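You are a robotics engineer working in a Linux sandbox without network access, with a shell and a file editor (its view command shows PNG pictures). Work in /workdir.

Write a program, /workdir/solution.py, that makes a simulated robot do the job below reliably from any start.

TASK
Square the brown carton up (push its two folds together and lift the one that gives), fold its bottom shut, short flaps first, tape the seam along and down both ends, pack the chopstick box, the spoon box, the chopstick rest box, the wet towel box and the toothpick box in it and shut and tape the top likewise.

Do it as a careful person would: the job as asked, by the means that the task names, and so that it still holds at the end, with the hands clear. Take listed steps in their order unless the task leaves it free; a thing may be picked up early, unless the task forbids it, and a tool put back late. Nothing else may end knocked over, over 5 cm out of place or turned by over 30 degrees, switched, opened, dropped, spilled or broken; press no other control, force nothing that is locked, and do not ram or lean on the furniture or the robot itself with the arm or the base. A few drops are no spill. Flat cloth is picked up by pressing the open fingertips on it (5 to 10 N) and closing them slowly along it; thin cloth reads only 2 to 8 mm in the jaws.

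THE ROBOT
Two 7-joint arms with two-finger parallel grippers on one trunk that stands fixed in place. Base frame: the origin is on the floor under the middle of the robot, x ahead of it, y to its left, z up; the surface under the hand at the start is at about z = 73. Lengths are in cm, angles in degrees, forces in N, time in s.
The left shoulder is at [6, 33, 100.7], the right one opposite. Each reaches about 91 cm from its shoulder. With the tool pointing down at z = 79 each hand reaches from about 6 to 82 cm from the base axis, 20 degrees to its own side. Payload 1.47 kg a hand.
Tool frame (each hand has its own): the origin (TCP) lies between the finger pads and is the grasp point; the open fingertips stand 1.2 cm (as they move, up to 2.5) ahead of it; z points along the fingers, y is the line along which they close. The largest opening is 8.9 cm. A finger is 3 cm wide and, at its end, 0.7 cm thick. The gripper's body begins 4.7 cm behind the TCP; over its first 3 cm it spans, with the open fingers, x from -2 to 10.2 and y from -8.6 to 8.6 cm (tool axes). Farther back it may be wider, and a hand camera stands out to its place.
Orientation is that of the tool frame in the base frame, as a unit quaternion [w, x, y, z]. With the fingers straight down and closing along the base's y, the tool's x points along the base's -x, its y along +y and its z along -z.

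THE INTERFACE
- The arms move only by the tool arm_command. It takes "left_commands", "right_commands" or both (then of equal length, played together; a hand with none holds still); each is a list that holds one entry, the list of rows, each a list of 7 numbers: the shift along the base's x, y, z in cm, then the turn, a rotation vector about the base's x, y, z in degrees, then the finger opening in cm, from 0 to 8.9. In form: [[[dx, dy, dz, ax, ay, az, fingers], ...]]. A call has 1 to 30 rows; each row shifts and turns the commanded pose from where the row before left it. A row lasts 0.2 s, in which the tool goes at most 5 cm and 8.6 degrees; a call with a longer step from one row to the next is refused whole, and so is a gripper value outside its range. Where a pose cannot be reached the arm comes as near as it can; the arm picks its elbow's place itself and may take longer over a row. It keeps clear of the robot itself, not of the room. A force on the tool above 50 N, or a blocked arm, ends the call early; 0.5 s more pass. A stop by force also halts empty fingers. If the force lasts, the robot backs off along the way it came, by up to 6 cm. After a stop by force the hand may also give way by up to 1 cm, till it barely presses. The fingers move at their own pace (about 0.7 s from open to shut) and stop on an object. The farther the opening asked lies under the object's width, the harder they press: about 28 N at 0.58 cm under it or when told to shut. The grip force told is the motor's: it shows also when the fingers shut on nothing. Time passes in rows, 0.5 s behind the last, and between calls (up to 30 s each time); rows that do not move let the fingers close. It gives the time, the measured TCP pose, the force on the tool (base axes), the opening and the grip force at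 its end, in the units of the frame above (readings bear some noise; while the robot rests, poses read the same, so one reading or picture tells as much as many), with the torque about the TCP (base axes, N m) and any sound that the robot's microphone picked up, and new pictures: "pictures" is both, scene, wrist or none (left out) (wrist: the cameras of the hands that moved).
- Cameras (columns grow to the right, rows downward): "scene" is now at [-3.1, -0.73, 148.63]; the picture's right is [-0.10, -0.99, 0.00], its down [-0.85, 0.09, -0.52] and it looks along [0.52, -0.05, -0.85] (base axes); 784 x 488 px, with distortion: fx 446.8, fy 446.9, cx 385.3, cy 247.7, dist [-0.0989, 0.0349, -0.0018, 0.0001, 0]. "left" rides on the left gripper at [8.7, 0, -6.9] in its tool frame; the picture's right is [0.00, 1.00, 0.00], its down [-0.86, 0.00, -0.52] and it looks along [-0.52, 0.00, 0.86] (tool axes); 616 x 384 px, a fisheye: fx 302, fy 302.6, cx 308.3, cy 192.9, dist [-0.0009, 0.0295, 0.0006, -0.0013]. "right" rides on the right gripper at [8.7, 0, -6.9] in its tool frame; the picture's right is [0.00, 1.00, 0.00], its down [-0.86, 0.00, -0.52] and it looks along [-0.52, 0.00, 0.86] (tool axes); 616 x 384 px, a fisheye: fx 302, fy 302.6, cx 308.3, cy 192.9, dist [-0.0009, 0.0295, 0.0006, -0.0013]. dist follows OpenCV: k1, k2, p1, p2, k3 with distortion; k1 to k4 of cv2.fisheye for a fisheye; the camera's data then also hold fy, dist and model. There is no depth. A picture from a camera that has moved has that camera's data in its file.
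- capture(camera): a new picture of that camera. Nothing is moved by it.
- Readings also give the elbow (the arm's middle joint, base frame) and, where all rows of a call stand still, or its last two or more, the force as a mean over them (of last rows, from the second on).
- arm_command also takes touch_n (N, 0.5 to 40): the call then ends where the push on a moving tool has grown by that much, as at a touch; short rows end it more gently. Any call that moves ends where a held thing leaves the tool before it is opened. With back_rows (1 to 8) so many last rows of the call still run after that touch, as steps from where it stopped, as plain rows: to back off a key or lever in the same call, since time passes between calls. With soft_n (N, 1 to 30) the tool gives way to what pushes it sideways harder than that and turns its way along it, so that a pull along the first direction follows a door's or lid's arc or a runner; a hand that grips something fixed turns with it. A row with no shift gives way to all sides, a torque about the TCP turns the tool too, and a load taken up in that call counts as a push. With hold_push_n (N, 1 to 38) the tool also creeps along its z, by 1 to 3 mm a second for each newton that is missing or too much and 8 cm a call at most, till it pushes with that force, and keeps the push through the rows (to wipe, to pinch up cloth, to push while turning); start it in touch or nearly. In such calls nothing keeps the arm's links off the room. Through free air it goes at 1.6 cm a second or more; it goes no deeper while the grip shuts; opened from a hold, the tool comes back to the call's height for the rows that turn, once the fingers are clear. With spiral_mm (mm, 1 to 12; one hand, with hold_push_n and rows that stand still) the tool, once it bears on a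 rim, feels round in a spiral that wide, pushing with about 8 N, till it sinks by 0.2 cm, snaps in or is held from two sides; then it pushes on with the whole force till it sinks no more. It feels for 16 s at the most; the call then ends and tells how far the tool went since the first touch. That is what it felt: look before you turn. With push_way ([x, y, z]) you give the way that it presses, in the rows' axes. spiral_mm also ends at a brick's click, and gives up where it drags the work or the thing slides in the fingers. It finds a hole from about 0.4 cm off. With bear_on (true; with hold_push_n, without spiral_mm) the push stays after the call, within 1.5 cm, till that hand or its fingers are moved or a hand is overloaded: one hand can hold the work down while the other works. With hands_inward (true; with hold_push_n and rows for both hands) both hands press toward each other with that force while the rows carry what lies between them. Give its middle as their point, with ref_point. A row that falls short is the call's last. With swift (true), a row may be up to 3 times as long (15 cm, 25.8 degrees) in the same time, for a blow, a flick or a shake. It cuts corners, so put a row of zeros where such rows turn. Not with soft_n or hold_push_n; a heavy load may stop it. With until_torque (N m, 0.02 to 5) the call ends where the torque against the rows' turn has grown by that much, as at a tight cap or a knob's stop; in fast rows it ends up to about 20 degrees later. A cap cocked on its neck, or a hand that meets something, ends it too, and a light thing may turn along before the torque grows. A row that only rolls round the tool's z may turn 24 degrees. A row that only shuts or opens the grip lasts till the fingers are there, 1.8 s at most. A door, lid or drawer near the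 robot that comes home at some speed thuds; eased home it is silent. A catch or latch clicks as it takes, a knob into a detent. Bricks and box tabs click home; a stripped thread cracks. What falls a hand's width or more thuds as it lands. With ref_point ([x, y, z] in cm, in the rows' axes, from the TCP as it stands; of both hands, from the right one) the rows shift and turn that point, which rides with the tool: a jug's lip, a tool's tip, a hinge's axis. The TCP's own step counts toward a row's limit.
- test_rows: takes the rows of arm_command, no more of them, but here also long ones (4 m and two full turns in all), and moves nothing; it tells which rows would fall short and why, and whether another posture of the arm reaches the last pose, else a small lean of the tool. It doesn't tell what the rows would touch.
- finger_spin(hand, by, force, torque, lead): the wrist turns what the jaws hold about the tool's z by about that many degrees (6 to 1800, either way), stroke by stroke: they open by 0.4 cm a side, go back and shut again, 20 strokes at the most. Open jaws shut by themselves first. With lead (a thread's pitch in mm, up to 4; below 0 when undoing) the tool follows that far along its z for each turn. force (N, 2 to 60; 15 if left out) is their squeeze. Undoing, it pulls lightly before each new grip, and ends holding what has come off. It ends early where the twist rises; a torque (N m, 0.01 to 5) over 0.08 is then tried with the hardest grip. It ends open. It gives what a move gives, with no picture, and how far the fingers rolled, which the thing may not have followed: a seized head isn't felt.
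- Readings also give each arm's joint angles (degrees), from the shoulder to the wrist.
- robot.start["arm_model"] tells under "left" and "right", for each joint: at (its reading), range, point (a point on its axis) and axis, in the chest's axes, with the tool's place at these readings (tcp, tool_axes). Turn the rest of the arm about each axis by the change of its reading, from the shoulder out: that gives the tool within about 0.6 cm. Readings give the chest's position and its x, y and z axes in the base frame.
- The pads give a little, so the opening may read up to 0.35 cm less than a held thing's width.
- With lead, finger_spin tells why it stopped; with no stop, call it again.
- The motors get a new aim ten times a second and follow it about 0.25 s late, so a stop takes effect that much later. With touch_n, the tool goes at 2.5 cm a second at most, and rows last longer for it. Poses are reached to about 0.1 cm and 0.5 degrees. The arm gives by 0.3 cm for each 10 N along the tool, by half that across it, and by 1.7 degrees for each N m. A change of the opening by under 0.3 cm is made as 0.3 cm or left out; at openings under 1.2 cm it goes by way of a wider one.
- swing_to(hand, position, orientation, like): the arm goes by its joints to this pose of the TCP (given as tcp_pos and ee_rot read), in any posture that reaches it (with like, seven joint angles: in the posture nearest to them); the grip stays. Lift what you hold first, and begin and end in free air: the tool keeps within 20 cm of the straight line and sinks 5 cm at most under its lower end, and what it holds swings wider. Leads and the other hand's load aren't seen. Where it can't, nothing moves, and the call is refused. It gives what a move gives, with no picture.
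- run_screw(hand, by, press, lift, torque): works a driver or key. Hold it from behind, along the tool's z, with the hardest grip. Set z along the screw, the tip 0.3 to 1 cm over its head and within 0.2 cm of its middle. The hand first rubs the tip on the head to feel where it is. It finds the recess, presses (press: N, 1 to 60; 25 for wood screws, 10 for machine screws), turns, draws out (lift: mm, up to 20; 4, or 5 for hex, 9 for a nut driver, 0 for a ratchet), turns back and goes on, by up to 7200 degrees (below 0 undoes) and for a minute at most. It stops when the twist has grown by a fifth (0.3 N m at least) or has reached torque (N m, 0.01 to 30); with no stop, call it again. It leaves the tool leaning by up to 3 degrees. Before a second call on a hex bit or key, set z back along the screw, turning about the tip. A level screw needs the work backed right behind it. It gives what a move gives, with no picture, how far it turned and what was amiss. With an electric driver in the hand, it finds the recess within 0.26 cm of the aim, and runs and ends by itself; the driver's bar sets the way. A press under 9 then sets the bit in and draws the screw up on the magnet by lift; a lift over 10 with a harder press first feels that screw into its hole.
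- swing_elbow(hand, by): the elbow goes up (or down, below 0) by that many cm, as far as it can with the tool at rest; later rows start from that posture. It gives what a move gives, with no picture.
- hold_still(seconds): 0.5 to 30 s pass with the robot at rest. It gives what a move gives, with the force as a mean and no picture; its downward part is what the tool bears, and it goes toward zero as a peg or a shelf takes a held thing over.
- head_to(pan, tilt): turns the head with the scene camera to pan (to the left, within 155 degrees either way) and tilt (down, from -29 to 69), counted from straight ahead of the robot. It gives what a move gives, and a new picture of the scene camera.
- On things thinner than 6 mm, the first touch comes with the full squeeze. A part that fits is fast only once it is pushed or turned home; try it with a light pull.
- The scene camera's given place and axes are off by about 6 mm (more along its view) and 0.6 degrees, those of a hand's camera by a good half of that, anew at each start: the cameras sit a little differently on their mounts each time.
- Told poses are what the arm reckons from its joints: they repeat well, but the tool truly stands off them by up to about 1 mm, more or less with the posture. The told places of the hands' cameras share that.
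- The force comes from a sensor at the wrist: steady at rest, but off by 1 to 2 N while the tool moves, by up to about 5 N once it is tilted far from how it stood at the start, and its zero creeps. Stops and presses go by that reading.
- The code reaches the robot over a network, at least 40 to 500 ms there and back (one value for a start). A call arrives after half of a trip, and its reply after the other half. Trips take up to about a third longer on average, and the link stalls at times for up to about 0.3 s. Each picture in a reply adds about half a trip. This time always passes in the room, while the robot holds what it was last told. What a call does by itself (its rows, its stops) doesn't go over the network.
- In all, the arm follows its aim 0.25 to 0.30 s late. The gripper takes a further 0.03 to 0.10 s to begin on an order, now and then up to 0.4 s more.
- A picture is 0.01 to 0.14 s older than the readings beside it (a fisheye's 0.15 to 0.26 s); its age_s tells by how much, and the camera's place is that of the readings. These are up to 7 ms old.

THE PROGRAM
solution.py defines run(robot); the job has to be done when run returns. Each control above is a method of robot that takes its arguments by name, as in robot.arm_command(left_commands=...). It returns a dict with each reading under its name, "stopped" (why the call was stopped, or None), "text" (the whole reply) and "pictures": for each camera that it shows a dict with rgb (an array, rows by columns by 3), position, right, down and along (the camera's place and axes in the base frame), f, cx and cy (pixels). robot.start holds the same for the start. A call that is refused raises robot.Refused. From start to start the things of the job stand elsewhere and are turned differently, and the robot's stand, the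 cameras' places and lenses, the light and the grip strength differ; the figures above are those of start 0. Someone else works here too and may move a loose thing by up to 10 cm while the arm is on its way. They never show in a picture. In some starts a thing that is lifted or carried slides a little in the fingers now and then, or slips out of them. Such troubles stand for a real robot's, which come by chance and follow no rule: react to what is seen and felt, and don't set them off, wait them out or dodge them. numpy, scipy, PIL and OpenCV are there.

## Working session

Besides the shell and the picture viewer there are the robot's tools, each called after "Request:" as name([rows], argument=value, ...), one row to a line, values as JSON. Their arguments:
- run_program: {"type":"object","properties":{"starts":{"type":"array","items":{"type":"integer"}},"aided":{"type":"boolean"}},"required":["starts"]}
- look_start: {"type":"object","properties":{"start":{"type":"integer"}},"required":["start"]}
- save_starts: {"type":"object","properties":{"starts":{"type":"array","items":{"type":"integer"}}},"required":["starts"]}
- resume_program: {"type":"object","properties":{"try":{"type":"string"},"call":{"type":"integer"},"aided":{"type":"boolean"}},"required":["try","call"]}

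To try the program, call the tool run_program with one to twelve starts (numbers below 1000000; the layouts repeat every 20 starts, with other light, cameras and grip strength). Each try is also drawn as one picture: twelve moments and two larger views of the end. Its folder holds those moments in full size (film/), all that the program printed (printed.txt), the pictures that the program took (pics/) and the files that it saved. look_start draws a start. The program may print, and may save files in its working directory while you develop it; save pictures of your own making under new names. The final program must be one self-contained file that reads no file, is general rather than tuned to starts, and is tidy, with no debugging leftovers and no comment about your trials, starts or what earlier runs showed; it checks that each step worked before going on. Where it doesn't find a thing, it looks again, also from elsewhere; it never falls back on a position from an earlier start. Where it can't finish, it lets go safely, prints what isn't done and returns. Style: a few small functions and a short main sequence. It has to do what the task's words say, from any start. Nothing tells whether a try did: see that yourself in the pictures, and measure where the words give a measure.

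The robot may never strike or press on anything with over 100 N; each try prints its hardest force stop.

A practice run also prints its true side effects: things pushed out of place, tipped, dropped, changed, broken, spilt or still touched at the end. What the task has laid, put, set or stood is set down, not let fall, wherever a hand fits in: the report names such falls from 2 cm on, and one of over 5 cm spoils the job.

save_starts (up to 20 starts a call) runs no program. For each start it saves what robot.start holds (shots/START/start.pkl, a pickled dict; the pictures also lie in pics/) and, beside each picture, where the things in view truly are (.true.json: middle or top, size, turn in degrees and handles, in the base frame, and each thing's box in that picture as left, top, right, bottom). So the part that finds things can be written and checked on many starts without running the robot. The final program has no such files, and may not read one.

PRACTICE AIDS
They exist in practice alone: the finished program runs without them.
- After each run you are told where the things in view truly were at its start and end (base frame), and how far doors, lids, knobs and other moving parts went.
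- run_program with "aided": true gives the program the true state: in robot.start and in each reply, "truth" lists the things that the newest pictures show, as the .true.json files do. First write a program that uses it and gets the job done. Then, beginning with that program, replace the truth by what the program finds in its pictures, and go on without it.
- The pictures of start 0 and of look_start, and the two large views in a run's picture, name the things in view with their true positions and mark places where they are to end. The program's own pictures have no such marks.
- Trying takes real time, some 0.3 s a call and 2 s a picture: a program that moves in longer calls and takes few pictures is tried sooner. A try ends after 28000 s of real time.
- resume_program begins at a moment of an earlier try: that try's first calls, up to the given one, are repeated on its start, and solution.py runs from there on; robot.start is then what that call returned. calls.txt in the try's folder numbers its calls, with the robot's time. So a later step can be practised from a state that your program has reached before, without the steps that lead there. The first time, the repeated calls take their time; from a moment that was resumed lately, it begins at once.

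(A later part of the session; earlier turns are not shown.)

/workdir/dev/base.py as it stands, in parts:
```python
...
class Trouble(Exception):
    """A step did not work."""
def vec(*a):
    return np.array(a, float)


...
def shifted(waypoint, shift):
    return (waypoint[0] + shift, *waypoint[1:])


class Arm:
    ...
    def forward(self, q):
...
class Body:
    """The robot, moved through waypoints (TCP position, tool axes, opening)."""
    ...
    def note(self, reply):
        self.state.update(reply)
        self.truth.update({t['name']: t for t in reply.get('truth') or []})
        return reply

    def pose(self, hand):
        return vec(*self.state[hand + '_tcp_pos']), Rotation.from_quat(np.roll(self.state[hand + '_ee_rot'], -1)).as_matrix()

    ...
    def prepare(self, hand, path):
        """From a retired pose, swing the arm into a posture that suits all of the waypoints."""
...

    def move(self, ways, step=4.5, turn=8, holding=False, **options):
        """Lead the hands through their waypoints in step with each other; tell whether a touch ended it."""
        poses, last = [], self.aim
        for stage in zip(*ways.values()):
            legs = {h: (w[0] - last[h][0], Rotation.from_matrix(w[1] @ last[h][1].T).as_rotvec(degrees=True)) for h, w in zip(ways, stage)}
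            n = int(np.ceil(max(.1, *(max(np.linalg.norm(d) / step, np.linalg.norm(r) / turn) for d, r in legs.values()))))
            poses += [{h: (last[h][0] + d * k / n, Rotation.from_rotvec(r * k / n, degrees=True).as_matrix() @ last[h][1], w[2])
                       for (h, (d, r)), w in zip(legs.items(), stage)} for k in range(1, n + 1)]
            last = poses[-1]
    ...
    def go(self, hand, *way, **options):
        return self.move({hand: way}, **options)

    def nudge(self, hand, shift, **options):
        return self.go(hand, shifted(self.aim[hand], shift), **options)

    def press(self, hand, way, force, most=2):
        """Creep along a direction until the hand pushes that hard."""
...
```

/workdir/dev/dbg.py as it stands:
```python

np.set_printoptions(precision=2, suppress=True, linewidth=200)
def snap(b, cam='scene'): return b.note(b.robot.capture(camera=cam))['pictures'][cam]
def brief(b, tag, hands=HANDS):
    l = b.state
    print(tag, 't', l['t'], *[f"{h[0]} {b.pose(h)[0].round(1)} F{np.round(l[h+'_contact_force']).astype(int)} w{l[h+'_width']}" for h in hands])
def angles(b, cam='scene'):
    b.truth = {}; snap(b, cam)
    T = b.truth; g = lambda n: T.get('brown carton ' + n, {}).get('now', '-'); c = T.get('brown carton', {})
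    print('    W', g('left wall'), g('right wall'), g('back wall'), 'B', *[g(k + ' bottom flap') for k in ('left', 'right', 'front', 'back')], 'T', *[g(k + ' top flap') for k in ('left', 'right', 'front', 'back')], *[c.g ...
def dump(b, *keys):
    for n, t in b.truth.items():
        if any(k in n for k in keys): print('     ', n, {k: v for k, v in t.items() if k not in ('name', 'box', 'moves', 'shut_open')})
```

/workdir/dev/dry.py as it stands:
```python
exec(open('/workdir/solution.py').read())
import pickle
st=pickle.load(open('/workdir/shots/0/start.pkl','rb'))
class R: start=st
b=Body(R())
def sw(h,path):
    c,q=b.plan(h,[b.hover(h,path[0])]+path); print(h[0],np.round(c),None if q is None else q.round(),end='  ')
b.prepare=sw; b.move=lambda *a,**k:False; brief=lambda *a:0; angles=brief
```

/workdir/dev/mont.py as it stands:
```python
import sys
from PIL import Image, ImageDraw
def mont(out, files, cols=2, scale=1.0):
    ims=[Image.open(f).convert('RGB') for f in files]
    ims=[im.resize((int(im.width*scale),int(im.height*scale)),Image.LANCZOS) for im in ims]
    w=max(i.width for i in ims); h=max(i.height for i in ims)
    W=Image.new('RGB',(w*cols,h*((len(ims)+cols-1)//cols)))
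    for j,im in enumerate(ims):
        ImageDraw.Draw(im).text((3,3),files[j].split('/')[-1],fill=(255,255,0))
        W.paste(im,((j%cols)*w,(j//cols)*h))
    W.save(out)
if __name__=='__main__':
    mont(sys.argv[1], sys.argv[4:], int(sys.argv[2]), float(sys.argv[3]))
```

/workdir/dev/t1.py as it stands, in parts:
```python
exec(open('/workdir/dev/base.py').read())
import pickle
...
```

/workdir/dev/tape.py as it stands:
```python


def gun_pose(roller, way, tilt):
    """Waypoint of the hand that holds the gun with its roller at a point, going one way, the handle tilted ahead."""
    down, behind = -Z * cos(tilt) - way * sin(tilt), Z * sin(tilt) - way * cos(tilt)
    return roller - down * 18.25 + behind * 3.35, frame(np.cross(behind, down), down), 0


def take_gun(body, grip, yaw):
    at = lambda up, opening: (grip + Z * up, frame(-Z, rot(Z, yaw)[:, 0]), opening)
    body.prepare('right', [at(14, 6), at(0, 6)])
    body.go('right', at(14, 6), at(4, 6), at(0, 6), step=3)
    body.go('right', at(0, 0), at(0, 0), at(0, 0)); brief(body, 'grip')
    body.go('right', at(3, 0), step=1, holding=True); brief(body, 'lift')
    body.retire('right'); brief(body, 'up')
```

Request:
resume_program(try="012_start0", call=60, aided=true)

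```text
start 0: the program crashed; ended at 204 s after 49 calls; force stops 0; side effects: ware carton back bottom is still touched; ware carton front bottom is still touched; ware gun is still touched; picture: runs/016_start0/film.png
truly, at the start (base frame, cm): brown carton middle [43.6, 10.6, 74.0], turned -90.0 degrees; chopstick box middle [47.3, -44.5, 75.3], turned 166.0 degrees; brown carton inside top [39.1, 10.6, 82.6], turned -90.0 degrees; spoon box middle [32.3, 33.6, 75.6], turned -88.0 degrees; chopstick rest box middle [40.3, 33.1, 75.3], turned -93.0 degrees; wet towel box middle [48.4, 36.8, 75.6], turned 74.0 degrees; toothpick box middle [59.9, 30.8, 75.4], turned -14.0 degrees; brown carton back bottom flap middle [34.2, -6.4, 75.0], turned to 0.0 degrees (shut 90.0, open 0.0); brown carton back wall middle [43.5, -6.4, 75.0], turned to 178.0 degrees (shut 90.0, open 0.0); teal prep board middle [44.1, 1.1, 73.4], turned -90.0 degrees; brown carton back top flap middle [52.9, -6.4, 75.0], turned to 0.0 degrees (shut 90.0, open 0.0); brown carton left wall middle [43.6, 14.1, 74.7], turned to 2.0 degrees (shut 90.0, open 0.0); brown carton left bottom flap middle [34.6, 14.1, 74.7], turned to 0.0 degrees (shut 90.0, open 0.0); brown carton front bottom flap middle [34.2, 10.6, 74.0], turned to 0.0 degrees (shut 90.0, open 0.0); brown carton left top flap middle [52.6, 14.1, 74.7], turned to 0.0 degrees (shut 90.0, open 0.0); red tape gun middle [43.9, -28.4, 76.7], turned 0.0 degrees
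truly, at the end (base frame, cm): brown carton middle [36.0, 5.1, 87.4], turned -90.0 degrees; chopstick box middle [47.3, -44.5, 75.3], turned 166.0 degrees; brown carton inside top [44.6, 5.1, 91.9], turned -90.0 degrees; spoon box middle [32.3, 33.6, 75.6], turned -88.0 degrees; chopstick rest box middle [40.3, 33.1, 75.3], turned -93.0 degrees; wet towel box middle [48.4, 36.8, 75.6], turned 74.0 degrees; toothpick box middle [59.9, 30.8, 75.4], turned -14.0 degrees; brown carton left bottom flap middle [44.7, 12.9, 92.1], turned to 90.0 degrees (shut 90.0, open 0.0); red tape gun middle [34.0, -25.3, 118.8], turned 0.0 degrees; brown carton front bottom flap middle [40.3, 5.1, 92.5], turned to 90.3 degrees (shut 90.0, open 0.0); brown carton back bottom flap middle [49.0, 5.0, 92.5], turned to 90.3 degrees (shut 90.0, open 0.0); brown carton left wall middle [44.7, 17.2, 87.4], turned to 89.8 degrees (shut 90.0, open 0.0); brown carton back wall middle [53.3, 5.0, 87.4], turned to 90.2 degrees (shut 90.0, open 0.0); brown carton right bottom flap middle [44.6, -2.8, 92.1], turned to 90.0 degrees (shut 90.0, open 0.0); brown carton left top flap middle [44.7, 17.2, 78.4], turned to 0.0 degrees (shut 90.0, open 0.0); brown carton front top flap middle [35.9, 5.1, 78.1], turned to -0.6 degrees (shut 90.0, open 0.0)
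truly, parts that move: brown carton back bottom flap turns from 90 (shut) to 0 (open) degrees: 0 at the start, 0 to 90.3 on the way, 90.3 at the end; brown carton back wall turns from 90 (shut) to 0 (open) degrees: 178 at the start, 90.1 to 178 on the way, 90.2 at the end; brown carton back top flap turns from 90 (shut) to 0 (open) degrees: 0 at the start, -1.1 to 4.6 on the way, 3.7 at the end; brown carton left wall turns from 90 (shut) to 0 (open) degrees: 2 at the start, 2 to 89.9 on the way, 89.8 at the end; brown carton left bottom flap turns from 90 (shut) to 0 (open) degrees: 0 at the start, 0 to 96.3 on the way, 90 at the end; brown carton front bottom flap turns from 90 (shut) to 0 (open) degrees: 0 at the start, 0 to 90.3 on the way, 90.3 at the end; brown carton left top flap turns from 90 (shut) to 0 (open) degrees: 0 at the start, 0 to 0 on the way, 0 at the end; brown carton right bottom flap turns from 90 (shut) to 0 (open) degrees: 74.9 at the start, 74.9 to 96.3 on the way, 90 at the end
.6  20.1 108.7] F[0 0 0] w8.89 r [45.8  3.7 98.5] F[ 0 -1  5] w0.0
    W 89.9 89.9 90.1 B 88.2 88.3 43.4 64.3 T - - -0.4 4.6 [36.0, 5.0, 87.4] -90.0 90
90 t 172.7 l [ 47.6  20.1 108.7] F[0 0 0] w8.89 r [44.5  3.7 95.7] F[1 0 4] w0.0
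    W 89.9 89.9 90.1 B 89.4 89.4 43.4 84.6 T - - 2.3 1.8 [35.6, 5.0, 87.4] -90.0 90
    W 89.8 89.8 90.2 B 86.9 86.8 43.4 42.6 T 0.0 - - 1.5 [35.5, 5.0, 87.4] -90.0 90
    W 89.8 89.8 90.2 B 86.9 86.8 43.4 42.6 T 0.0 - 2.2 - [35.5, 5.0, 87.4] -90.0 90
straddle t 185.7 l [44.2 11.7 95.5] F[ 0 -1  9] w8.07 r [ 30.  -21.3 119.8] F[1 0 0] w0.0
    W 89.8 89.8 90.2 B 89.1 89.1 78.6 78.8 T 0.0 - 1.8 - [35.6, 5.0, 87.4] -90.0 90
pin t 190.8 l [44.5 11.6 94.3] F[-1 -2 21] w8.32 r [ 29.9 -21.3 119.8] F[1 0 0] w0.0
    W 89.8 - 90.2 B 90.0 90.0 90.3 90.3 T 0.0 - -0.4 3.8 [35.9, 5.1, 87.4] -90.0 90
  swing right 6.2 [  6. -38.   4. 112.   3. 106.  10.]
grip t 198.8 l [44.5 11.6 94.3] F[-1 -1 20] w8.27 r [ 39.9 -30.1  76.8] F[0 0 4] w2.2
lift t 200.3 l [44.5 11.6 94.3] F[ 0 -1 20] w8.32 r [ 39.9 -30.1  79.6] F[ 0  0 -4] w2.2
up t 203.4 l [44.5 11.6 94.3] F[ 0 -1 20] w8.32 r [ 30.  -27.  118.8] F[ 0  0 -4] w2.2
  swing right 19.5 [   4.  -56.   -2.  148. -130.    4.  -51.]
Traceback (most recent call last):
  File "solution.py", line 317, in run
    b.prepare('right', [at(-20, 2), at(-13.6, -5), at(-13.6, 1.4), at(0, 1.4, 20), at(13.6, 1.4, 48), at(13.6, -5, 48), at(13.6, -5, 20)])
    ~~~~~~~~~^^^^^^^^^^^^^^^^^^^^^^^^^^^^^^^^^^^^^^^^^^^^^^^^^^^^^^^^^^^^^^^^^^^^^^^^^^^^^^^^^^^^^^^^^^^^^^^^^^^^^^^^^^^^^^^^^^^^^^^^^^^^^
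  File "solution.py", line 143, in prepare
    reply = self.note(self.robot.swing_to(hand=hand, position=start[0].tolist(), like=joints.tolist(),
                      ~~~~~~~~~~~~~~~~~~~^^^^^^^^^^^^^^^^^^^^^^^^^^^^^^^^^^^^^^^^^^^^^^^^^^^^^^^^^^^^^
Refused: it found no way there; nothing moved
```

```bash
cd /workdir; python3 - <<'EOF'
s=open('dev/base.py').read()
old=s[s.index("        reply = self.note(self.robot.swing_to("):s.index("    def move(self")]
new='''        now = vec(*self.state[hand + '_joint angles'])
        if abs(joints[4] - now[4]) > 60:
            straight = (joints if abs(joints[5]) < abs(now[5]) else now).copy()
            other = now if abs(joints[5]) < abs(now[5]) else joints
            straight[[4, 6]] = other[[4, 6]]
            self.swing(hand, straight)
        self.swing(hand, joints)

    def swing(self, hand, joints):
        (place,), (axes,) = self.arms[hand].forward(joints[None])[:2]
        reply = self.note(self.robot.swing_to(hand=hand, position=place.tolist(), like=joints.tolist(),
                                              orientation=np.roll(Rotation.from_matrix(axes).as_quat(), 1).tolist()))
        self.aim[hand] = (*self.pose(hand), self.aim[hand][2])
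        if reply['stopped']:
            raise Trouble(reply['stopped'])

'''
s=s.replace(old,new)
open('dev/base.py','w').write(s)
EOF
tail -5 runs/016_start0/calls.txt
cat > dev/m.py <<'EOF'
def run(robot):
    b = Body(robot); b.aim = {'left': (*b.aim['left'][:2], 8), 'right': (*b.aim['right'][:2], 0)}
    top = vec(44.6, 5.1, 92.5)
    at = lambda l, z, tilt=0: gun_pose(top + Y * l + Z * z, Y, tilt)
    def log(tag, pic=True):
        l = b.state; p, R = b.pose('right'); roller = p + R[:, 0] * 18.25 - np.cross(R[:, 0], R[:, 2]) * 3.35 - top
        print(tag, 'roller', roller.round(1), 'F', l['right_contact_force'], 'T', l['right_torque'], 'w', l['right_width'], 'L', l['left_contact_force'], l.get('sound') or '')
        if pic: angles(b); dump(b, 'gun', 'tape')
    b.prepare('right', [at(-20, 2), at(-13.6, -5), at(-13.6, 1.4), at(0, 1.4, 20), at(13.6, 1.4, 48), at(13.6, -5, 48), at(13.6, -5, 20)])
    print(b.state['right_joint angles'])
    b.go('right', at(-20, 2), at(-16, -5)); log('before'); snap(b, 'left')
    print(b.go('right', at(-12, -5), step=.3, touch_n=2)); log('touch')
    b.press('right', Y, 5); log('pressed', 0)
    for k in range(5):
        b.nudge('right', Z * 1, step=.5); log(k, 0)
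    log('edge'); snap(b, 'left')
EOF
cat dev/base.py dev/dbg.py dev/flip.py dev/fold.py dev/tape.py dev/m.py > solution.py; python3 -m py_compile solution.py
```

```text
104 192.7 s swing_to
105 196.9 s arm_command
106 198.8 s arm_command
107 200.3 s arm_command
108 203.4 s arm_command
```

Request:
resume_program(try="016_start0", call=108, aided=true)

```text
start 0: the program crashed; ended at 204 s after 1 calls; force stops 0; side effects: ware carton back bottom is still touched; ware carton front bottom is still touched; ware gun is still touched; picture: runs/017_start0/film.png
truly, at the start (base frame, cm): brown carton middle [43.6, 10.6, 74.0], turned -90.0 degrees; chopstick box middle [47.3, -44.5, 75.3], turned 166.0 degrees; brown carton inside top [39.1, 10.6, 82.6], turned -90.0 degrees; spoon box middle [32.3, 33.6, 75.6], turned -88.0 degrees; chopstick rest box middle [40.3, 33.1, 75.3], turned -93.0 degrees; wet towel box middle [48.4, 36.8, 75.6], turned 74.0 degrees; toothpick box middle [59.9, 30.8, 75.4], turned -14.0 degrees; brown carton back bottom flap middle [34.2, -6.4, 75.0], turned to 0.0 degrees (shut 90.0, open 0.0); brown carton back wall middle [43.5, -6.4, 75.0], turned to 178.0 degrees (shut 90.0, open 0.0); teal prep board middle [44.1, 1.1, 73.4], turned -90.0 degrees; brown carton back top flap middle [52.9, -6.4, 75.0], turned to 0.0 degrees (shut 90.0, open 0.0); brown carton left wall middle [43.6, 14.1, 74.7], turned to 2.0 degrees (shut 90.0, open 0.0); brown carton left bottom flap middle [34.6, 14.1, 74.7], turned to 0.0 degrees (shut 90.0, open 0.0); brown carton front bottom flap middle [34.2, 10.6, 74.0], turned to 0.0 degrees (shut 90.0, open 0.0); brown carton left top flap middle [52.6, 14.1, 74.7], turned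 to 0.0 degrees (shut 90.0, open 0.0); red tape gun middle [43.9, -28.4, 76.7], turned 0.0 degrees
truly, at the end (base frame, cm): brown carton middle [36.0, 5.1, 87.4], turned -90.0 degrees; chopstick box middle [47.3, -44.5, 75.3], turned 166.0 degrees; brown carton inside top [44.6, 5.1, 91.9], turned -90.0 degrees; spoon box middle [32.3, 33.6, 75.6], turned -88.0 degrees; chopstick rest box middle [40.3, 33.1, 75.3], turned -93.0 degrees; wet towel box middle [48.4, 36.8, 75.6], turned 74.0 degrees; toothpick box middle [59.9, 30.8, 75.4], turned -14.0 degrees; brown carton left bottom flap middle [44.7, 12.9, 92.1], turned to 90.0 degrees (shut 90.0, open 0.0); red tape gun middle [34.0, -25.3, 118.8], turned 0.0 degrees; brown carton front bottom flap middle [40.3, 5.1, 92.5], turned to 90.3 degrees (shut 90.0, open 0.0); brown carton back bottom flap middle [49.0, 5.0, 92.5], turned to 90.3 degrees (shut 90.0, open 0.0); brown carton left wall middle [44.7, 17.2, 87.4], turned to 89.8 degrees (shut 90.0, open 0.0); brown carton back wall middle [53.3, 5.0, 87.4], turned to 90.2 degrees (shut 90.0, open 0.0); brown carton right bottom flap middle [44.6, -2.8, 92.1], turned to 90.0 degrees (shut 90.0, open 0.0); brown carton left top flap middle [44.7, 17.2, 78.4], turned to 0.0 degrees (shut 90.0, open 0.0); brown carton front top flap middle [35.9, 5.1, 78.1], turned to -0.6 degrees (shut 90.0, open 0.0)
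truly, parts that move: brown carton back bottom flap turns from 90 (shut) to 0 (open) degrees: 0 at the start, 0 to 90.3 on the way, 90.3 at the end; brown carton back wall turns from 90 (shut) to 0 (open) degrees: 178 at the start, 90.1 to 178 on the way, 90.2 at the end; brown carton back top flap turns from 90 (shut) to 0 (open) degrees: 0 at the start, -1.1 to 4.6 on the way, 3.7 at the end; brown carton left wall turns from 90 (shut) to 0 (open) degrees: 2 at the start, 2 to 89.9 on the way, 89.8 at the end; brown carton left bottom flap turns from 90 (shut) to 0 (open) degrees: 0 at the start, 0 to 96.3 on the way, 90 at the end; brown carton front bottom flap turns from 90 (shut) to 0 (open) degrees: 0 at the start, 0 to 90.3 on the way, 90.3 at the end; brown carton left top flap turns from 90 (shut) to 0 (open) degrees: 0 at the start, 0 to 0 on the way, 0 at the end; brown carton right bottom flap turns from 90 (shut) to 0 (open) degrees: 74.9 at the start, 74.9 to 96.3 on the way, 90 at the end
  swing right 18.5 [   4.  -56.   -2.  148. -130.    4.  -51.]
Traceback (most recent call last):
  File "solution.py", line 329, in run
    b.prepare('right', [at(-20, 2), at(-13.6, -5), at(-13.6, 1.4), at(0, 1.4, 20), at(13.6, 1.4, 48), at(13.6, -5, 48), at(13.6, -5, 20)])
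    ~~~~~~~~~^^^^^^^^^^^^^^^^^^^^^^^^^^^^^^^^^^^^^^^^^^^^^^^^^^^^^^^^^^^^^^^^^^^^^^^^^^^^^^^^^^^^^^^^^^^^^^^^^^^^^^^^^^^^^^^^^^^^^^^^^^^^^
  File "solution.py", line 148, in prepare
    self.swing(hand, straight)
    ~~~~~~~~~~^^^^^^^^^^^^^^^^
  File "solution.py", line 153, in swing
    reply = self.note(self.robot.swing_to(hand=hand, position=place.tolist(), like=joints.tolist(),
                      ~~~~~~~~~~~~~~~~~~~^^^^^^^^^^^^^^^^^^^^^^^^^^^^^^^^^^^^^^^^^^^^^^^^^^^^^^^^^^
Refused: it found no way there; nothing moved
```

```bash
cd /workdir; python3 - <<'EOF'
s=open('dev/base.py').read()
old=s[s.index("        now = vec(*self.state[hand + '_joint angles'])"):s.index("    def swing(self")]
new='''        try:
            self.swing(hand, joints)
        except self.robot.Refused:
            print('  refused')
            now = vec(*self.state[hand + '_joint angles'])
            via = (joints if abs(joints[5]) < abs(now[5]) else now).copy()
            via[[4, 6]] = (now if abs(joints[5]) < abs(now[5]) else joints)[[4, 6]]
            for q in (via, joints):
                try:
                    self.swing(hand, q)
                except self.robot.Refused:
                    print('  refused', q.round())
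                    (place,), (axes,) = self.arms[hand].forward(q[None])[:2]
                    self.go(hand, (place, axes, start[2]))
                print(self.state[hand + '_joint angles'])

'''
s=s.replace(old,new)
open('dev/base.py','w').write(s)
EOF
cat dev/base.py dev/dbg.py dev/flip.py dev/fold.py dev/tape.py dev/m.py > solution.py; python3 - <<'EOF'
exec(open('/workdir/dev/dry.py').read())
A=b.arms['right']
q0=vec(6,-38,4,112,3,106,10)
for q1 in (vec(4,-56,-2,148,3,4,10),vec(4,-56,-2,148,-130,4,-51)):
    print(A.forward(q0+np.linspace(0,1,7)[:,None]*(q1-q0))[0].round(1))
EOF
```

```text
[[ 29.9 -27.  119.2]
 [ 35.2 -27.  119.4]
 [ 39.7 -27.4 120.8]
 [ 43.1 -28.2 123.1]
 [ 45.1 -29.3 126.2]
 [ 45.6 -30.7 129.6]
 [ 44.5 -32.3 132.9]]
[[ 29.9 -27.  119.2]
 [ 36.2 -36.2 121. ]
 [ 40.5 -42.3 126.3]
 [ 43.5 -43.1 132. ]
 [ 45.3 -39.  134.7]
 [ 45.7 -32.5 131.8]
 [ 43.9 -27.3 123.4]]
```

Request:
resume_program(try="016_start0", call=108, aided=true)

```text
start 0: the program ran to its end; ended at 228 s after 19 calls; force stops 0; side effects: ware carton back bottom is still touched; ware carton front bottom is still touched; ware gun is still touched; picture: runs/018_start0/film.png
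truly, at the start (base frame, cm): brown carton middle [43.6, 10.6, 74.0], turned -90.0 degrees; chopstick box middle [47.3, -44.5, 75.3], turned 166.0 degrees; brown carton inside top [39.1, 10.6, 82.6], turned -90.0 degrees; spoon box middle [32.3, 33.6, 75.6], turned -88.0 degrees; chopstick rest box middle [40.3, 33.1, 75.3], turned -93.0 degrees; wet towel box middle [48.4, 36.8, 75.6], turned 74.0 degrees; toothpick box middle [59.9, 30.8, 75.4], turned -14.0 degrees; brown carton back bottom flap middle [34.2, -6.4, 75.0], turned to 0.0 degrees (shut 90.0, open 0.0); brown carton back wall middle [43.5, -6.4, 75.0], turned to 178.0 degrees (shut 90.0, open 0.0); teal prep board middle [44.1, 1.1, 73.4], turned -90.0 degrees; brown carton back top flap middle [52.9, -6.4, 75.0], turned to 0.0 degrees (shut 90.0, open 0.0); brown carton left wall middle [43.6, 14.1, 74.7], turned to 2.0 degrees (shut 90.0, open 0.0); brown carton left bottom flap middle [34.6, 14.1, 74.7], turned to 0.0 degrees (shut 90.0, open 0.0); brown carton front bottom flap middle [34.2, 10.6, 74.0], turned to 0.0 degrees (shut 90.0, open 0.0); brown carton left top flap middle [52.6, 14.1, 74.7], turned to 0.0 degrees (shut 90.0, open 0.0); red tape gun middle [43.9, -28.4, 76.7], turned 0.0 degrees
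truly, at the end (base frame, cm): brown carton middle [35.9, 5.2, 87.4], turned -90.0 degrees; brown carton inside top [44.5, 5.1, 91.9], turned -90.0 degrees; spoon box middle [32.3, 33.6, 75.6], turned -88.0 degrees; chopstick rest box middle [40.3, 33.1, 75.3], turned -93.0 degrees; wet towel box middle [48.4, 36.8, 75.6], turned 74.0 degrees; toothpick box middle [59.9, 30.9, 75.4], turned -14.0 degrees; brown carton left bottom flap middle [44.6, 13.0, 92.1], turned to 89.6 degrees (shut 90.0, open 0.0); red tape gun middle [44.8, -13.3, 106.8], turned -87.0 degrees; brown carton front bottom flap middle [40.2, 5.2, 92.7], turned to 88.0 degrees (shut 90.0, open 0.0); brown carton back bottom flap middle [48.9, 5.0, 92.7], turned to 87.6 degrees (shut 90.0, open 0.0); brown carton left wall middle [44.6, 17.3, 87.4], turned to 89.7 degrees (shut 90.0, open 0.0); brown carton back wall middle [53.2, 5.0, 87.4], turned to 90.3 degrees (shut 90.0, open 0.0); brown carton right bottom flap middle [44.5, -2.8, 92.1], turned to 89.6 degrees (shut 90.0, open 0.0); brown carton left top flap middle [44.6, 17.3, 78.4], turned to 0.0 degrees (shut 90.0, open 0.0); brown carton front top flap middle [35.9, 5.2, 78.1], turned to 0.3 degrees (shut 90.0, open 0.0); brown carton right wall middle [44.5, -7.1, 87.4], turned to 89.7 degrees (shut 90.0, open 0.0)
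truly, parts that move: brown carton back bottom flap turns from 90 (shut) to 0 (open) degrees: 0 at the start, 0 to 90.3 on the way, 87.6 at the end; brown carton back wall turns from 90 (shut) to 0 (open) degrees: 178 at the start, 90.2 to 178 on the way, 90.3 at the end; brown carton back top flap turns from 90 (shut) to 0 (open) degrees: 0 at the start, 0 to 0 on the way, 0 at the end; brown carton left wall turns from 90 (shut) to 0 (open) degrees: 2 at the start, 2 to 89.8 on the way, 89.7 at the end; brown carton left bottom flap turns from 90 (shut) to 0 (open) degrees: 0 at the start, 0 to 90 on the way, 89.6 at the end; brown carton front bottom flap turns from 90 (shut) to 0 (open) degrees: 0 at the start, 0 to 90.3 on the way, 88 at the end; brown carton left top flap turns from 90 (shut) to 0 (open) degrees: 0 at the start, 0 to 0 on the way, 0 at the end; brown carton right bottom flap turns from 90 (shut) to 0 (open) degrees: 90 at the start, 89.3 to 90 on the way, 89.6 at the end
  swing right 18.5 [   4.  -56.   -2.  148. -130.    4.  -51.]
  refused
  refused [  4. -56.  -2. 148.   3.   4.  10.]
[3.6, -55.5, -0.9, 148.0, 5.3, 3.8, 7.8]
  refused [   4.  -56.   -2.  148. -130.    4.  -51.]
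[36.0, -43.4, 4.4, 157.9, 65.0, -44.0, 126.4]
[36.0, -43.4, 4.4, 157.9, 65.0, -44.0, 126.4]
before roller [  0.1 -15.8  -5.1] F [1.1, -1.3, -3.2] T [0.08, 0.16, 0.19] w 2.2 L [-0.5, -1.2, 20.6] 
    W 89.8 - 90.2 B 90.0 90.0 90.3 90.3 T 0.0 - -0.5 - [36.0, 5.1, 87.4] -90.0 90
      red tape gun {'centre': [44.7, -15.8, 101.8], 'size': [30.7, 12.5, 5.8], 'yaw': -173.0, 'tilt': 90, 'foot_top_z': [86.4, 117.1], 'handles': [[44.7, -14.1, 111.1]]}
True
touch roller [  0.2 -13.6  -5.1] F [1.2, -2.9, -3.5] T [-0.18, 0.15, 0.2] w 2.2 L [-1.3, -0.4, 8.4] 
    W 89.7 89.7 90.3 B 89.7 89.7 90.0 89.5 T 0.0 - - - [35.9, 5.1, 87.4] -90.0 90
      red tape gun {'centre': [44.8, -13.4, 101.8], 'size': [30.7, 12.5, 5.8], 'yaw': -94.0, 'tilt': 90, 'foot_top_z': [86.4, 117.2], 'handles': [[44.8, -11.6, 111.1]]}
pressed roller [  0.2 -13.6  -5.1] F [1.2, -4.2, -2.9] T [-0.37, 0.17, 0.2] w 2.2 L [0.1, -0.1, 6.8] 
0 roller [  0.1 -13.6  -4.1] F [1.3, -3.7, -3.4] T [-0.31, 0.13, 0.19] w 2.2 L [0.0, 0.3, 6.8] 
1 roller [  0.2 -13.5  -3.1] F [1.3, -4.1, -3.4] T [-0.4, 0.18, 0.19] w 2.2 L [0.0, 0.6, 6.9] 
2 roller [  0.2 -13.5  -2.1] F [1.2, -3.9, -3.5] T [-0.37, 0.14, 0.18] w 2.2 L [-0.2, 0.5, 6.9] 
3 roller [  0.2 -13.5  -1. ] F [0.9, -4.0, -3.5] T [-0.35, 0.15, 0.2] w 2.2 L [-0.1, 0.9, 7.0] 
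4 roller [  0.2 -13.4   0. ] F [1.1, -3.2, -2.4] T [-0.14, 0.14, 0.24] w 2.2 L [0.1, 0.6, 7.0] 
edge roller [  0.2 -13.4   0. ] F [1.1, -3.2, -2.4] T [-0.14, 0.14, 0.24] w 2.2 L [0.1, 0.6, 7.0] 
    W 89.7 - 90.3 B 89.6 89.6 88.0 87.6 T 0.0 - 0.3 - [35.9, 5.2, 87.4] -90.0 90
      red tape gun {'centre': [44.8, -13.3, 106.8], 'size': [30.7, 12.5, 5.8], 'yaw': -84.0, 'tilt': 90, 'foot_top_z': [91.4, 122.2], 'handles': [[44.8, -11.5, 116.2]]}
```

```bash
cd /workdir; ls runs/018_start0/pics/*.png; tail -22 runs/018_start0/calls.txt; python3 dev/mont.py v/a.png 2 1.0 $(ls runs/018_start0/pics/*.png | tail -4)
```

```text
runs/018_start0/pics/149_scene.png
runs/018_start0/pics/150_left.png
runs/018_start0/pics/152_scene.png
runs/018_start0/pics/160_scene.png
runs/018_start0/pics/161_left.png
103 191.1 s capture
104 192.7 s swing_to
105 196.9 s arm_command
106 198.8 s arm_command
107 200.3 s arm_command
108 203.4 s arm_command
109 207.0 s arm_command
110 212.4 s arm_command
111 214.2 s arm_command
112 214.5 s capture
113 214.9 s capture
114 218.0 s arm_command
115 218.3 s capture
116 219.5 s arm_command
117 220.5 s arm_command
118 221.7 s arm_command
119 223.0 s arm_command
120 224.2 s arm_command
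121 225.5 s arm_command
122 226.7 s arm_command
123 227.0 s capture
124 227.4 s capture
```

View /workdir/v/a.png

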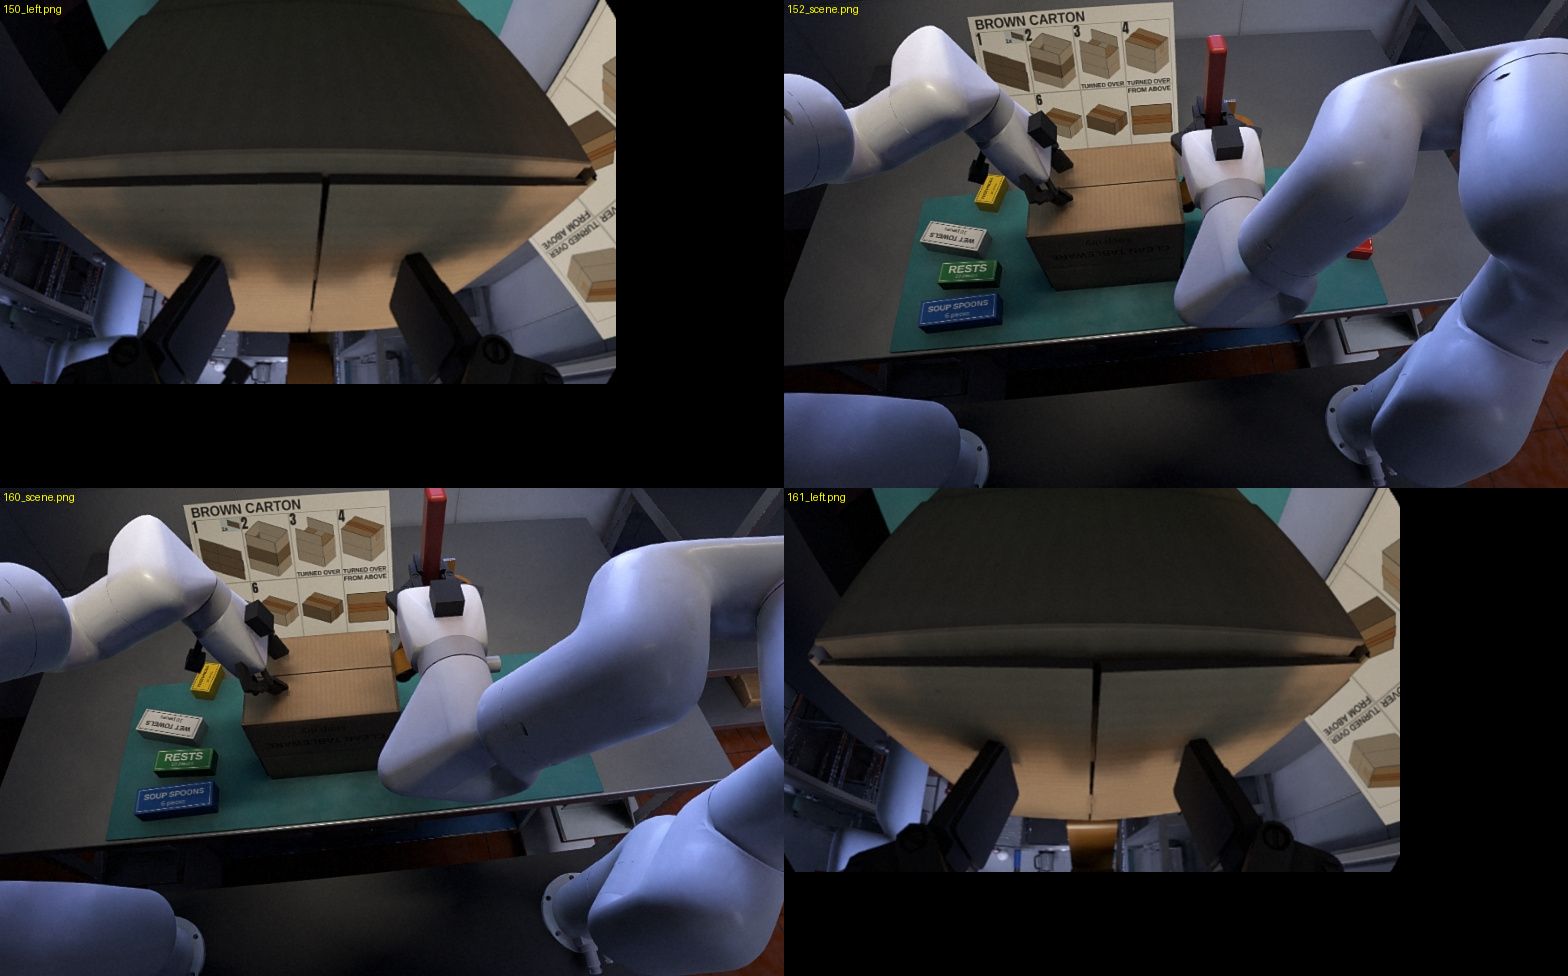

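```bash
cd /workdir; cat > dev/m.py <<'EOF'
def run(robot):
    b = Body(robot); b.aim = {'left': (*b.aim['left'][:2], 8), 'right': (*b.aim['right'][:2], 0)}
    top = vec(44.55, 5.1, 92.5)
    at = lambda l, z, tilt=0: gun_pose(top + Y * l + Z * z, Y, tilt)
    def log(tag, pic=True):
        l = b.state; p, R = b.pose('right'); roller = p + R[:, 0] * 18.25 - np.cross(R[:, 0], R[:, 2]) * 3.35 - top
        print(tag, roller.round(1), 'F', l['right_contact_force'], 'T', l['right_torque'][0], 'w', l['right_width'], 'L', l['left_contact_force'][2], l.get('sound') or '')
        if pic: angles(b)
    b.press('left', -Z, 18)
    b.go('right', at(-13.1, .7), at(-12.5, 1.15), at(-11.5, 1.2), step=.4); log('over'); snap(b, 'left')
    for l in (-9, -6, -3):
        b.go('right', at(l, 1.2, 5), step=.6); log(l, 0)
    snap(b, 'left'); angles(b)
    b.nudge('left', Z * 3, step=1); log('left off'); snap(b, 'left')
    b.go('left', shifted(b.aim['left'], Y * 10 + Z * 5), shifted(b.aim['left'], Y * 30 + Z * 25 + X * 5))
    for l, t in ((2, 20), (7, 35), (11.5, 48)):
        b.go('right', at(l, 1.2, t), step=1, turn=3); log(l, 0)
    angles(b)
    for l, z in ((12.6, 1.15), (13.3, .6), (13.55, -.5), (13.55, -2.5), (13.55, -5)):
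        b.go('right', at(l, z, 48), step=.5); log(z, 0)
    angles(b); snap(b, 'left'); print(b.state['right_joint angles'])
EOF
cat dev/base.py dev/dbg.py dev/flip.py dev/fold.py dev/tape.py dev/m.py > solution.py
```

```text
(no output)
```

Request:
resume_program(try="018_start0", call=124, aided=true)

```text
start 0: the program crashed; ended at 254 s after 19 calls; force stops 0; side effects: ware gun is still touched; picture: runs/019_start0/film.png
truly, at the start (base frame, cm): brown carton middle [43.6, 10.6, 74.0], turned -90.0 degrees; chopstick box middle [47.3, -44.5, 75.3], turned 166.0 degrees; brown carton inside top [39.1, 10.6, 82.6], turned -90.0 degrees; spoon box middle [32.3, 33.6, 75.6], turned -88.0 degrees; chopstick rest box middle [40.3, 33.1, 75.3], turned -93.0 degrees; wet towel box middle [48.4, 36.8, 75.6], turned 74.0 degrees; toothpick box middle [59.9, 30.8, 75.4], turned -14.0 degrees; brown carton back bottom flap middle [34.2, -6.4, 75.0], turned to 0.0 degrees (shut 90.0, open 0.0); brown carton back wall middle [43.5, -6.4, 75.0], turned to 178.0 degrees (shut 90.0, open 0.0); teal prep board middle [44.1, 1.1, 73.4], turned -90.0 degrees; brown carton back top flap middle [52.9, -6.4, 75.0], turned to 0.0 degrees (shut 90.0, open 0.0); brown carton left wall middle [43.6, 14.1, 74.7], turned to 2.0 degrees (shut 90.0, open 0.0); brown carton left bottom flap middle [34.6, 14.1, 74.7], turned to 0.0 degrees (shut 90.0, open 0.0); brown carton front bottom flap middle [34.2, 10.6, 74.0], turned to 0.0 degrees (shut 90.0, open 0.0); brown carton left top flap middle [52.6, 14.1, 74.7], turned to 0.0 degrees (shut 90.0, open 0.0); red tape gun middle [43.9, -28.4, 76.7], turned 0.0 degrees
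truly, at the end (base frame, cm): brown carton middle [35.8, 5.3, 87.4], turned -90.0 degrees; chopstick box middle [47.3, -44.5, 75.3], turned 166.0 degrees; brown carton inside top [44.5, 5.2, 91.9], turned -90.0 degrees; wet towel box middle [48.4, 36.8, 75.6], turned 74.0 degrees; toothpick box middle [59.9, 30.9, 75.4], turned -14.0 degrees; red tape gun middle [44.6, 18.3, 108.2], turned -90.0 degrees; brown carton left bottom flap middle [44.5, 13.0, 92.1], turned to 89.7 degrees (shut 90.0, open 0.0); brown carton left wall middle [44.6, 17.3, 87.4], turned to 89.6 degrees (shut 90.0, open 0.0); brown carton front bottom flap middle [40.1, 5.2, 92.6], turned to 88.7 degrees (shut 90.0, open 0.0); brown carton back bottom flap middle [48.8, 5.1, 92.6], turned to 88.8 degrees (shut 90.0, open 0.0); brown carton back wall middle [53.1, 5.0, 87.4], turned to 90.4 degrees (shut 90.0, open 0.0); brown carton right bottom flap middle [44.4, -2.7, 92.1], turned to 89.7 degrees (shut 90.0, open 0.0); brown carton left top flap middle [44.6, 17.3, 78.5], turned to 0.0 degrees (shut 90.0, open 0.0); brown carton right wall middle [44.4, -7.1, 87.4], turned to 89.6 degrees (shut 90.0, open 0.0); brown carton front top flap middle [35.9, 5.2, 78.1], turned to 1.0 degrees (shut 90.0, open 0.0); teal prep board middle [44.1, 1.1, 73.4], turned -90.0 degrees
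truly, parts that move: brown carton back bottom flap turns from 90 (shut) to 0 (open) degrees: 0 at the start, 0 to 90.3 on the way, 88.8 at the end; brown carton back wall turns from 90 (shut) to 0 (open) degrees: 178 at the start, 90.2 to 178 on the way, 90.4 at the end; brown carton back top flap turns from 90 (shut) to 0 (open) degrees: 0 at the start, 0 to 0 on the way, 0 at the end; brown carton left wall turns from 90 (shut) to 0 (open) degrees: 2 at the start, 2 to 89.8 on the way, 89.6 at the end; brown carton left bottom flap turns from 90 (shut) to 0 (open) degrees: 0 at the start, 0 to 90 on the way, 89.7 at the end; brown carton front bottom flap turns from 90 (shut) to 0 (open) degrees: 0 at the start, 0 to 90.3 on the way, 88.7 at the end; brown carton left top flap turns from 90 (shut) to 0 (open) degrees: 0 at the start, 0 to 0 on the way, 0 at the end; brown carton right bottom flap turns from 90 (shut) to 0 (open) degrees: 90 at the start, 89.3 to 90 on the way, 89.7 at the end
over [  0.1 -11.3   1.3] F [1.4, -1.6, -3.1] T 0.08 w 2.2 L 15.9 
    W 89.7 - 90.3 B 90.0 90.0 90.3 90.3 T 0.0 - -1.2 - [36.1, 5.2, 87.4] -90.0 90
-9 [-0.  -8.8  1.2] F [1.2, -1.7, -3.2] T 0.1 w 2.2 L 15.6 
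-6 [ 0.  -5.7  1.3] F [1.0, -1.5, -3.1] T 0.09 w 2.2 L 15.4 
-3 [ 0.  -2.8  1.2] F [1.2, -1.6, -2.6] T 0.09 w 2.2 L 15.3 
    W 89.7 - 90.3 B 90.0 90.0 90.3 90.3 T 0.0 - -1.3 - [36.1, 5.2, 87.4] -90.0 90
  STOP stopped in row 3 (left hand): the held thing left the tool; the commanded pose is now the measured one
left off [ 0.  -2.7  1.4] F [1.3, -1.8, 0.3] T 0.14 w 2.2 L -0.1 
    W 89.7 89.7 90.3 B 89.7 89.7 88.7 88.7 T 0.0 - - - [35.8, 5.2, 87.4] -90.0 90
2 [0.1 2.1 1.4] F [1.3, -1.9, 3.0] T -0.13 w 2.2 L -0.4 
7 [0.1 7.  1.4] F [1.7, -2.2, 2.5] T -0.31 w 2.2 L -0.3 
[ 44.6   22.15 110.2 ] [ 44.55  27.92 108.4 ] [75.1, 71.2, 12.0, 24.9, 77.6, -80.4, 56.7]
Traceback (most recent call last):
  File "solution.py", line 345, in run
    b.go('right', at(l, 1.2, t), step=1, turn=3); log(l, 0)
    ~~~~^^^^^^^^^^^^^^^^^^^^^^^^^^^^^^^^^^^^^^^^
  File "solution.py", line 200, in go
    return self.move({hand: way}, **options)
           ~~~~~~~~~^^^^^^^^^^^^^^^^^^^^^^^^
  File "solution.py", line 187, in move
    raise Trouble(f'the {h} hand fell short of its aim')
<run_path>.Trouble: the right hand fell short of its aim
```

View /workdir/runs/019_start0/film.png

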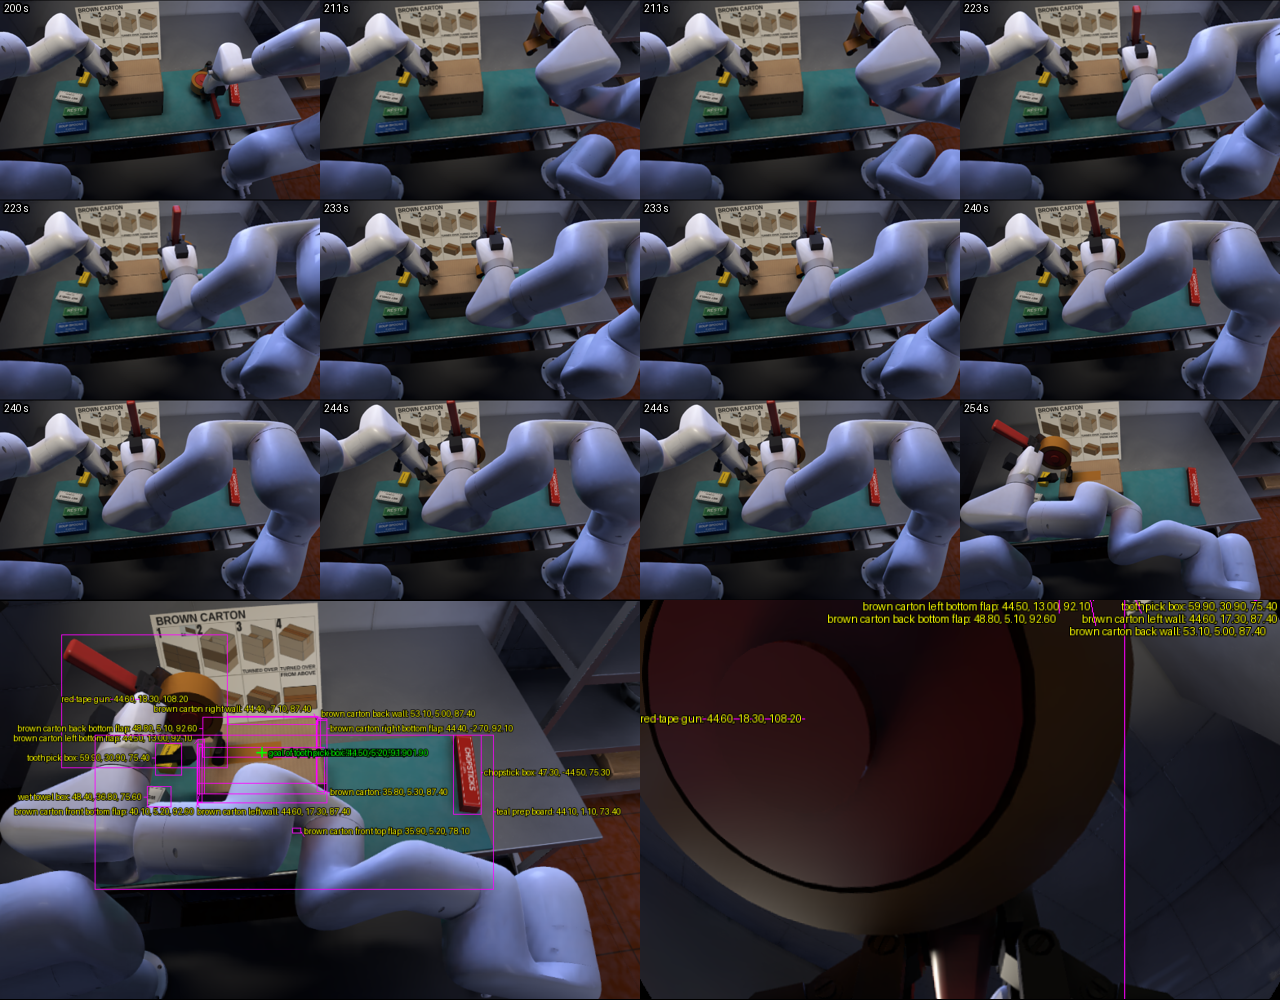

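```bash
cd /workdir; ls runs/019_start0/pics/*.png; tail -20 runs/019_start0/calls.txt; python3 dev/mont.py v/a.png 2 1.0 $(ls runs/019_start0/pics/*.png | tail -4)
```

```text
runs/019_start0/pics/160_left.png
runs/019_start0/pics/165_scene.png
runs/019_start0/pics/166_left.png
runs/019_start0/pics/170_left.png
runs/019_start0/pics/171_scene.png
runs/019_start0/pics/174_scene.png
runs/019_start0/pics/175_left.png
124 226.4 s capture
125 227.8 s arm_command
126 229.6 s arm_command
127 230.6 s arm_command
128 232.8 s arm_command
129 233.1 s capture
130 233.5 s capture
131 235.9 s arm_command
132 237.9 s arm_command
133 239.8 s arm_command
134 240.0 s capture
135 240.4 s capture
136 242.4 s arm_command
137 243.4 s arm_command
138 243.7 s capture
139 244.1 s capture
140 247.1 s arm_command
141 249.9 s arm_command
142 252.7 s arm_command
143 254.2 s arm_command
```

View /workdir/v/a.png

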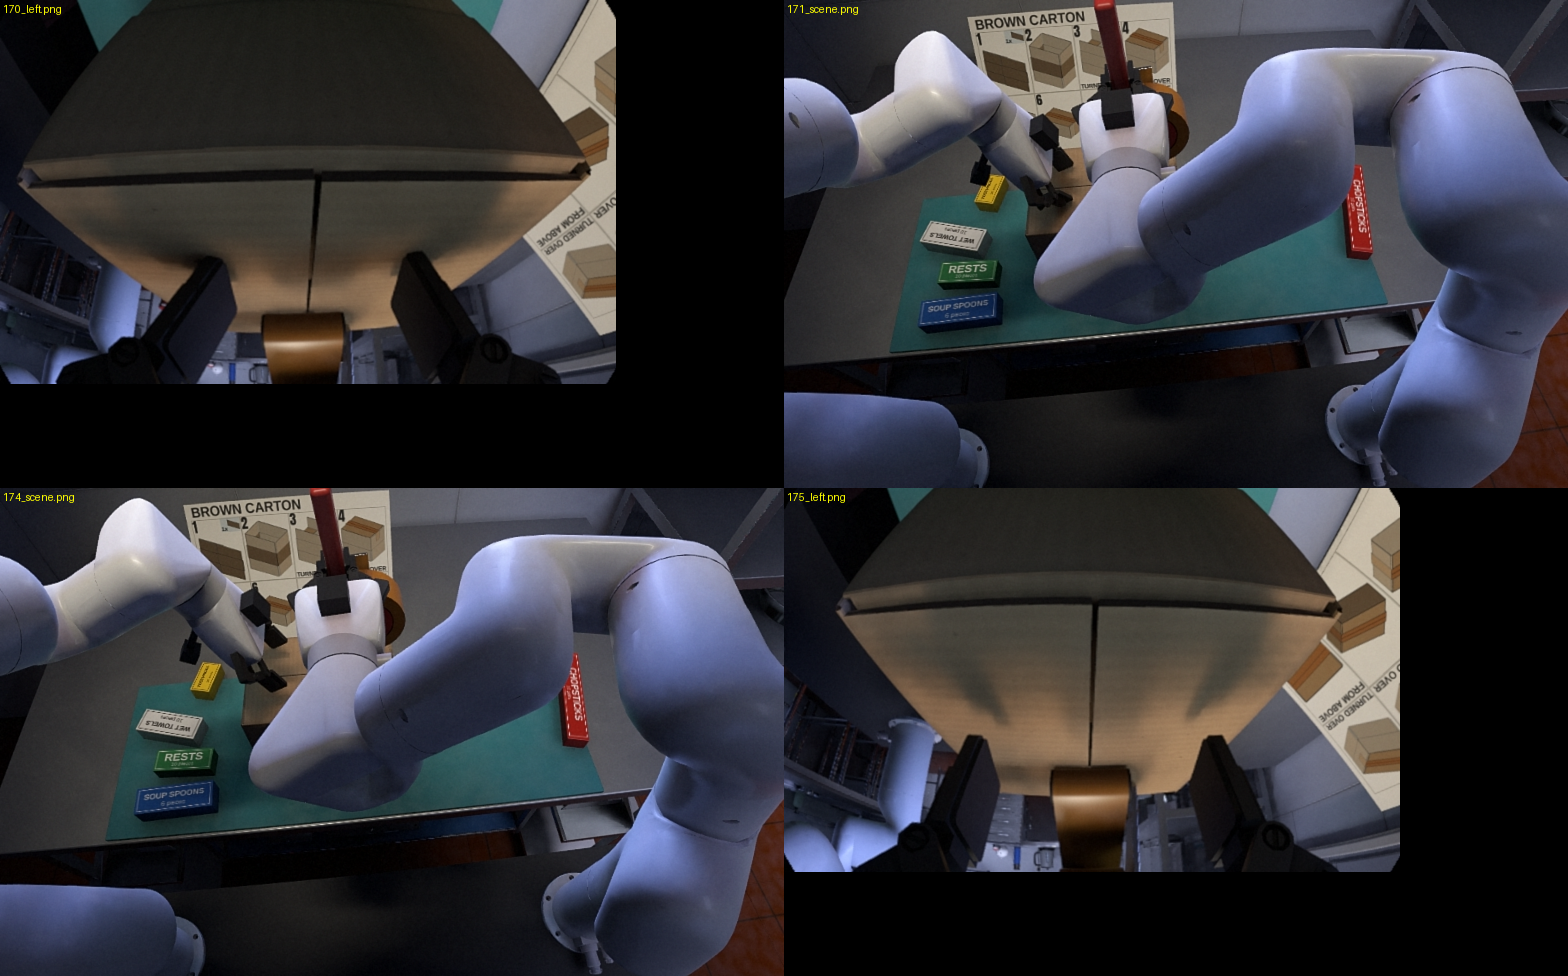

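```bash
cd /workdir; ls runs/019_start0/film; python3 -c "
from PIL import Image
im=Image.open('runs/019_start0/film/11_254s.png'); print(im.size)
w,h=im.size
im.crop((int(w*.05),0,int(w*.6),int(h*.6))).resize((1400,int(1400*h*.6/(w*.55))),Image.LANCZOS).save('v/a.png')"
```

```text
00_200s.png
01_211s.png
02_211s.png
03_223s.png
04_223s.png
05_233s.png
06_233s.png
07_240s.png
08_240s.png
09_244s.png
10_244s.png
11_254s.png
(640, 400)
```

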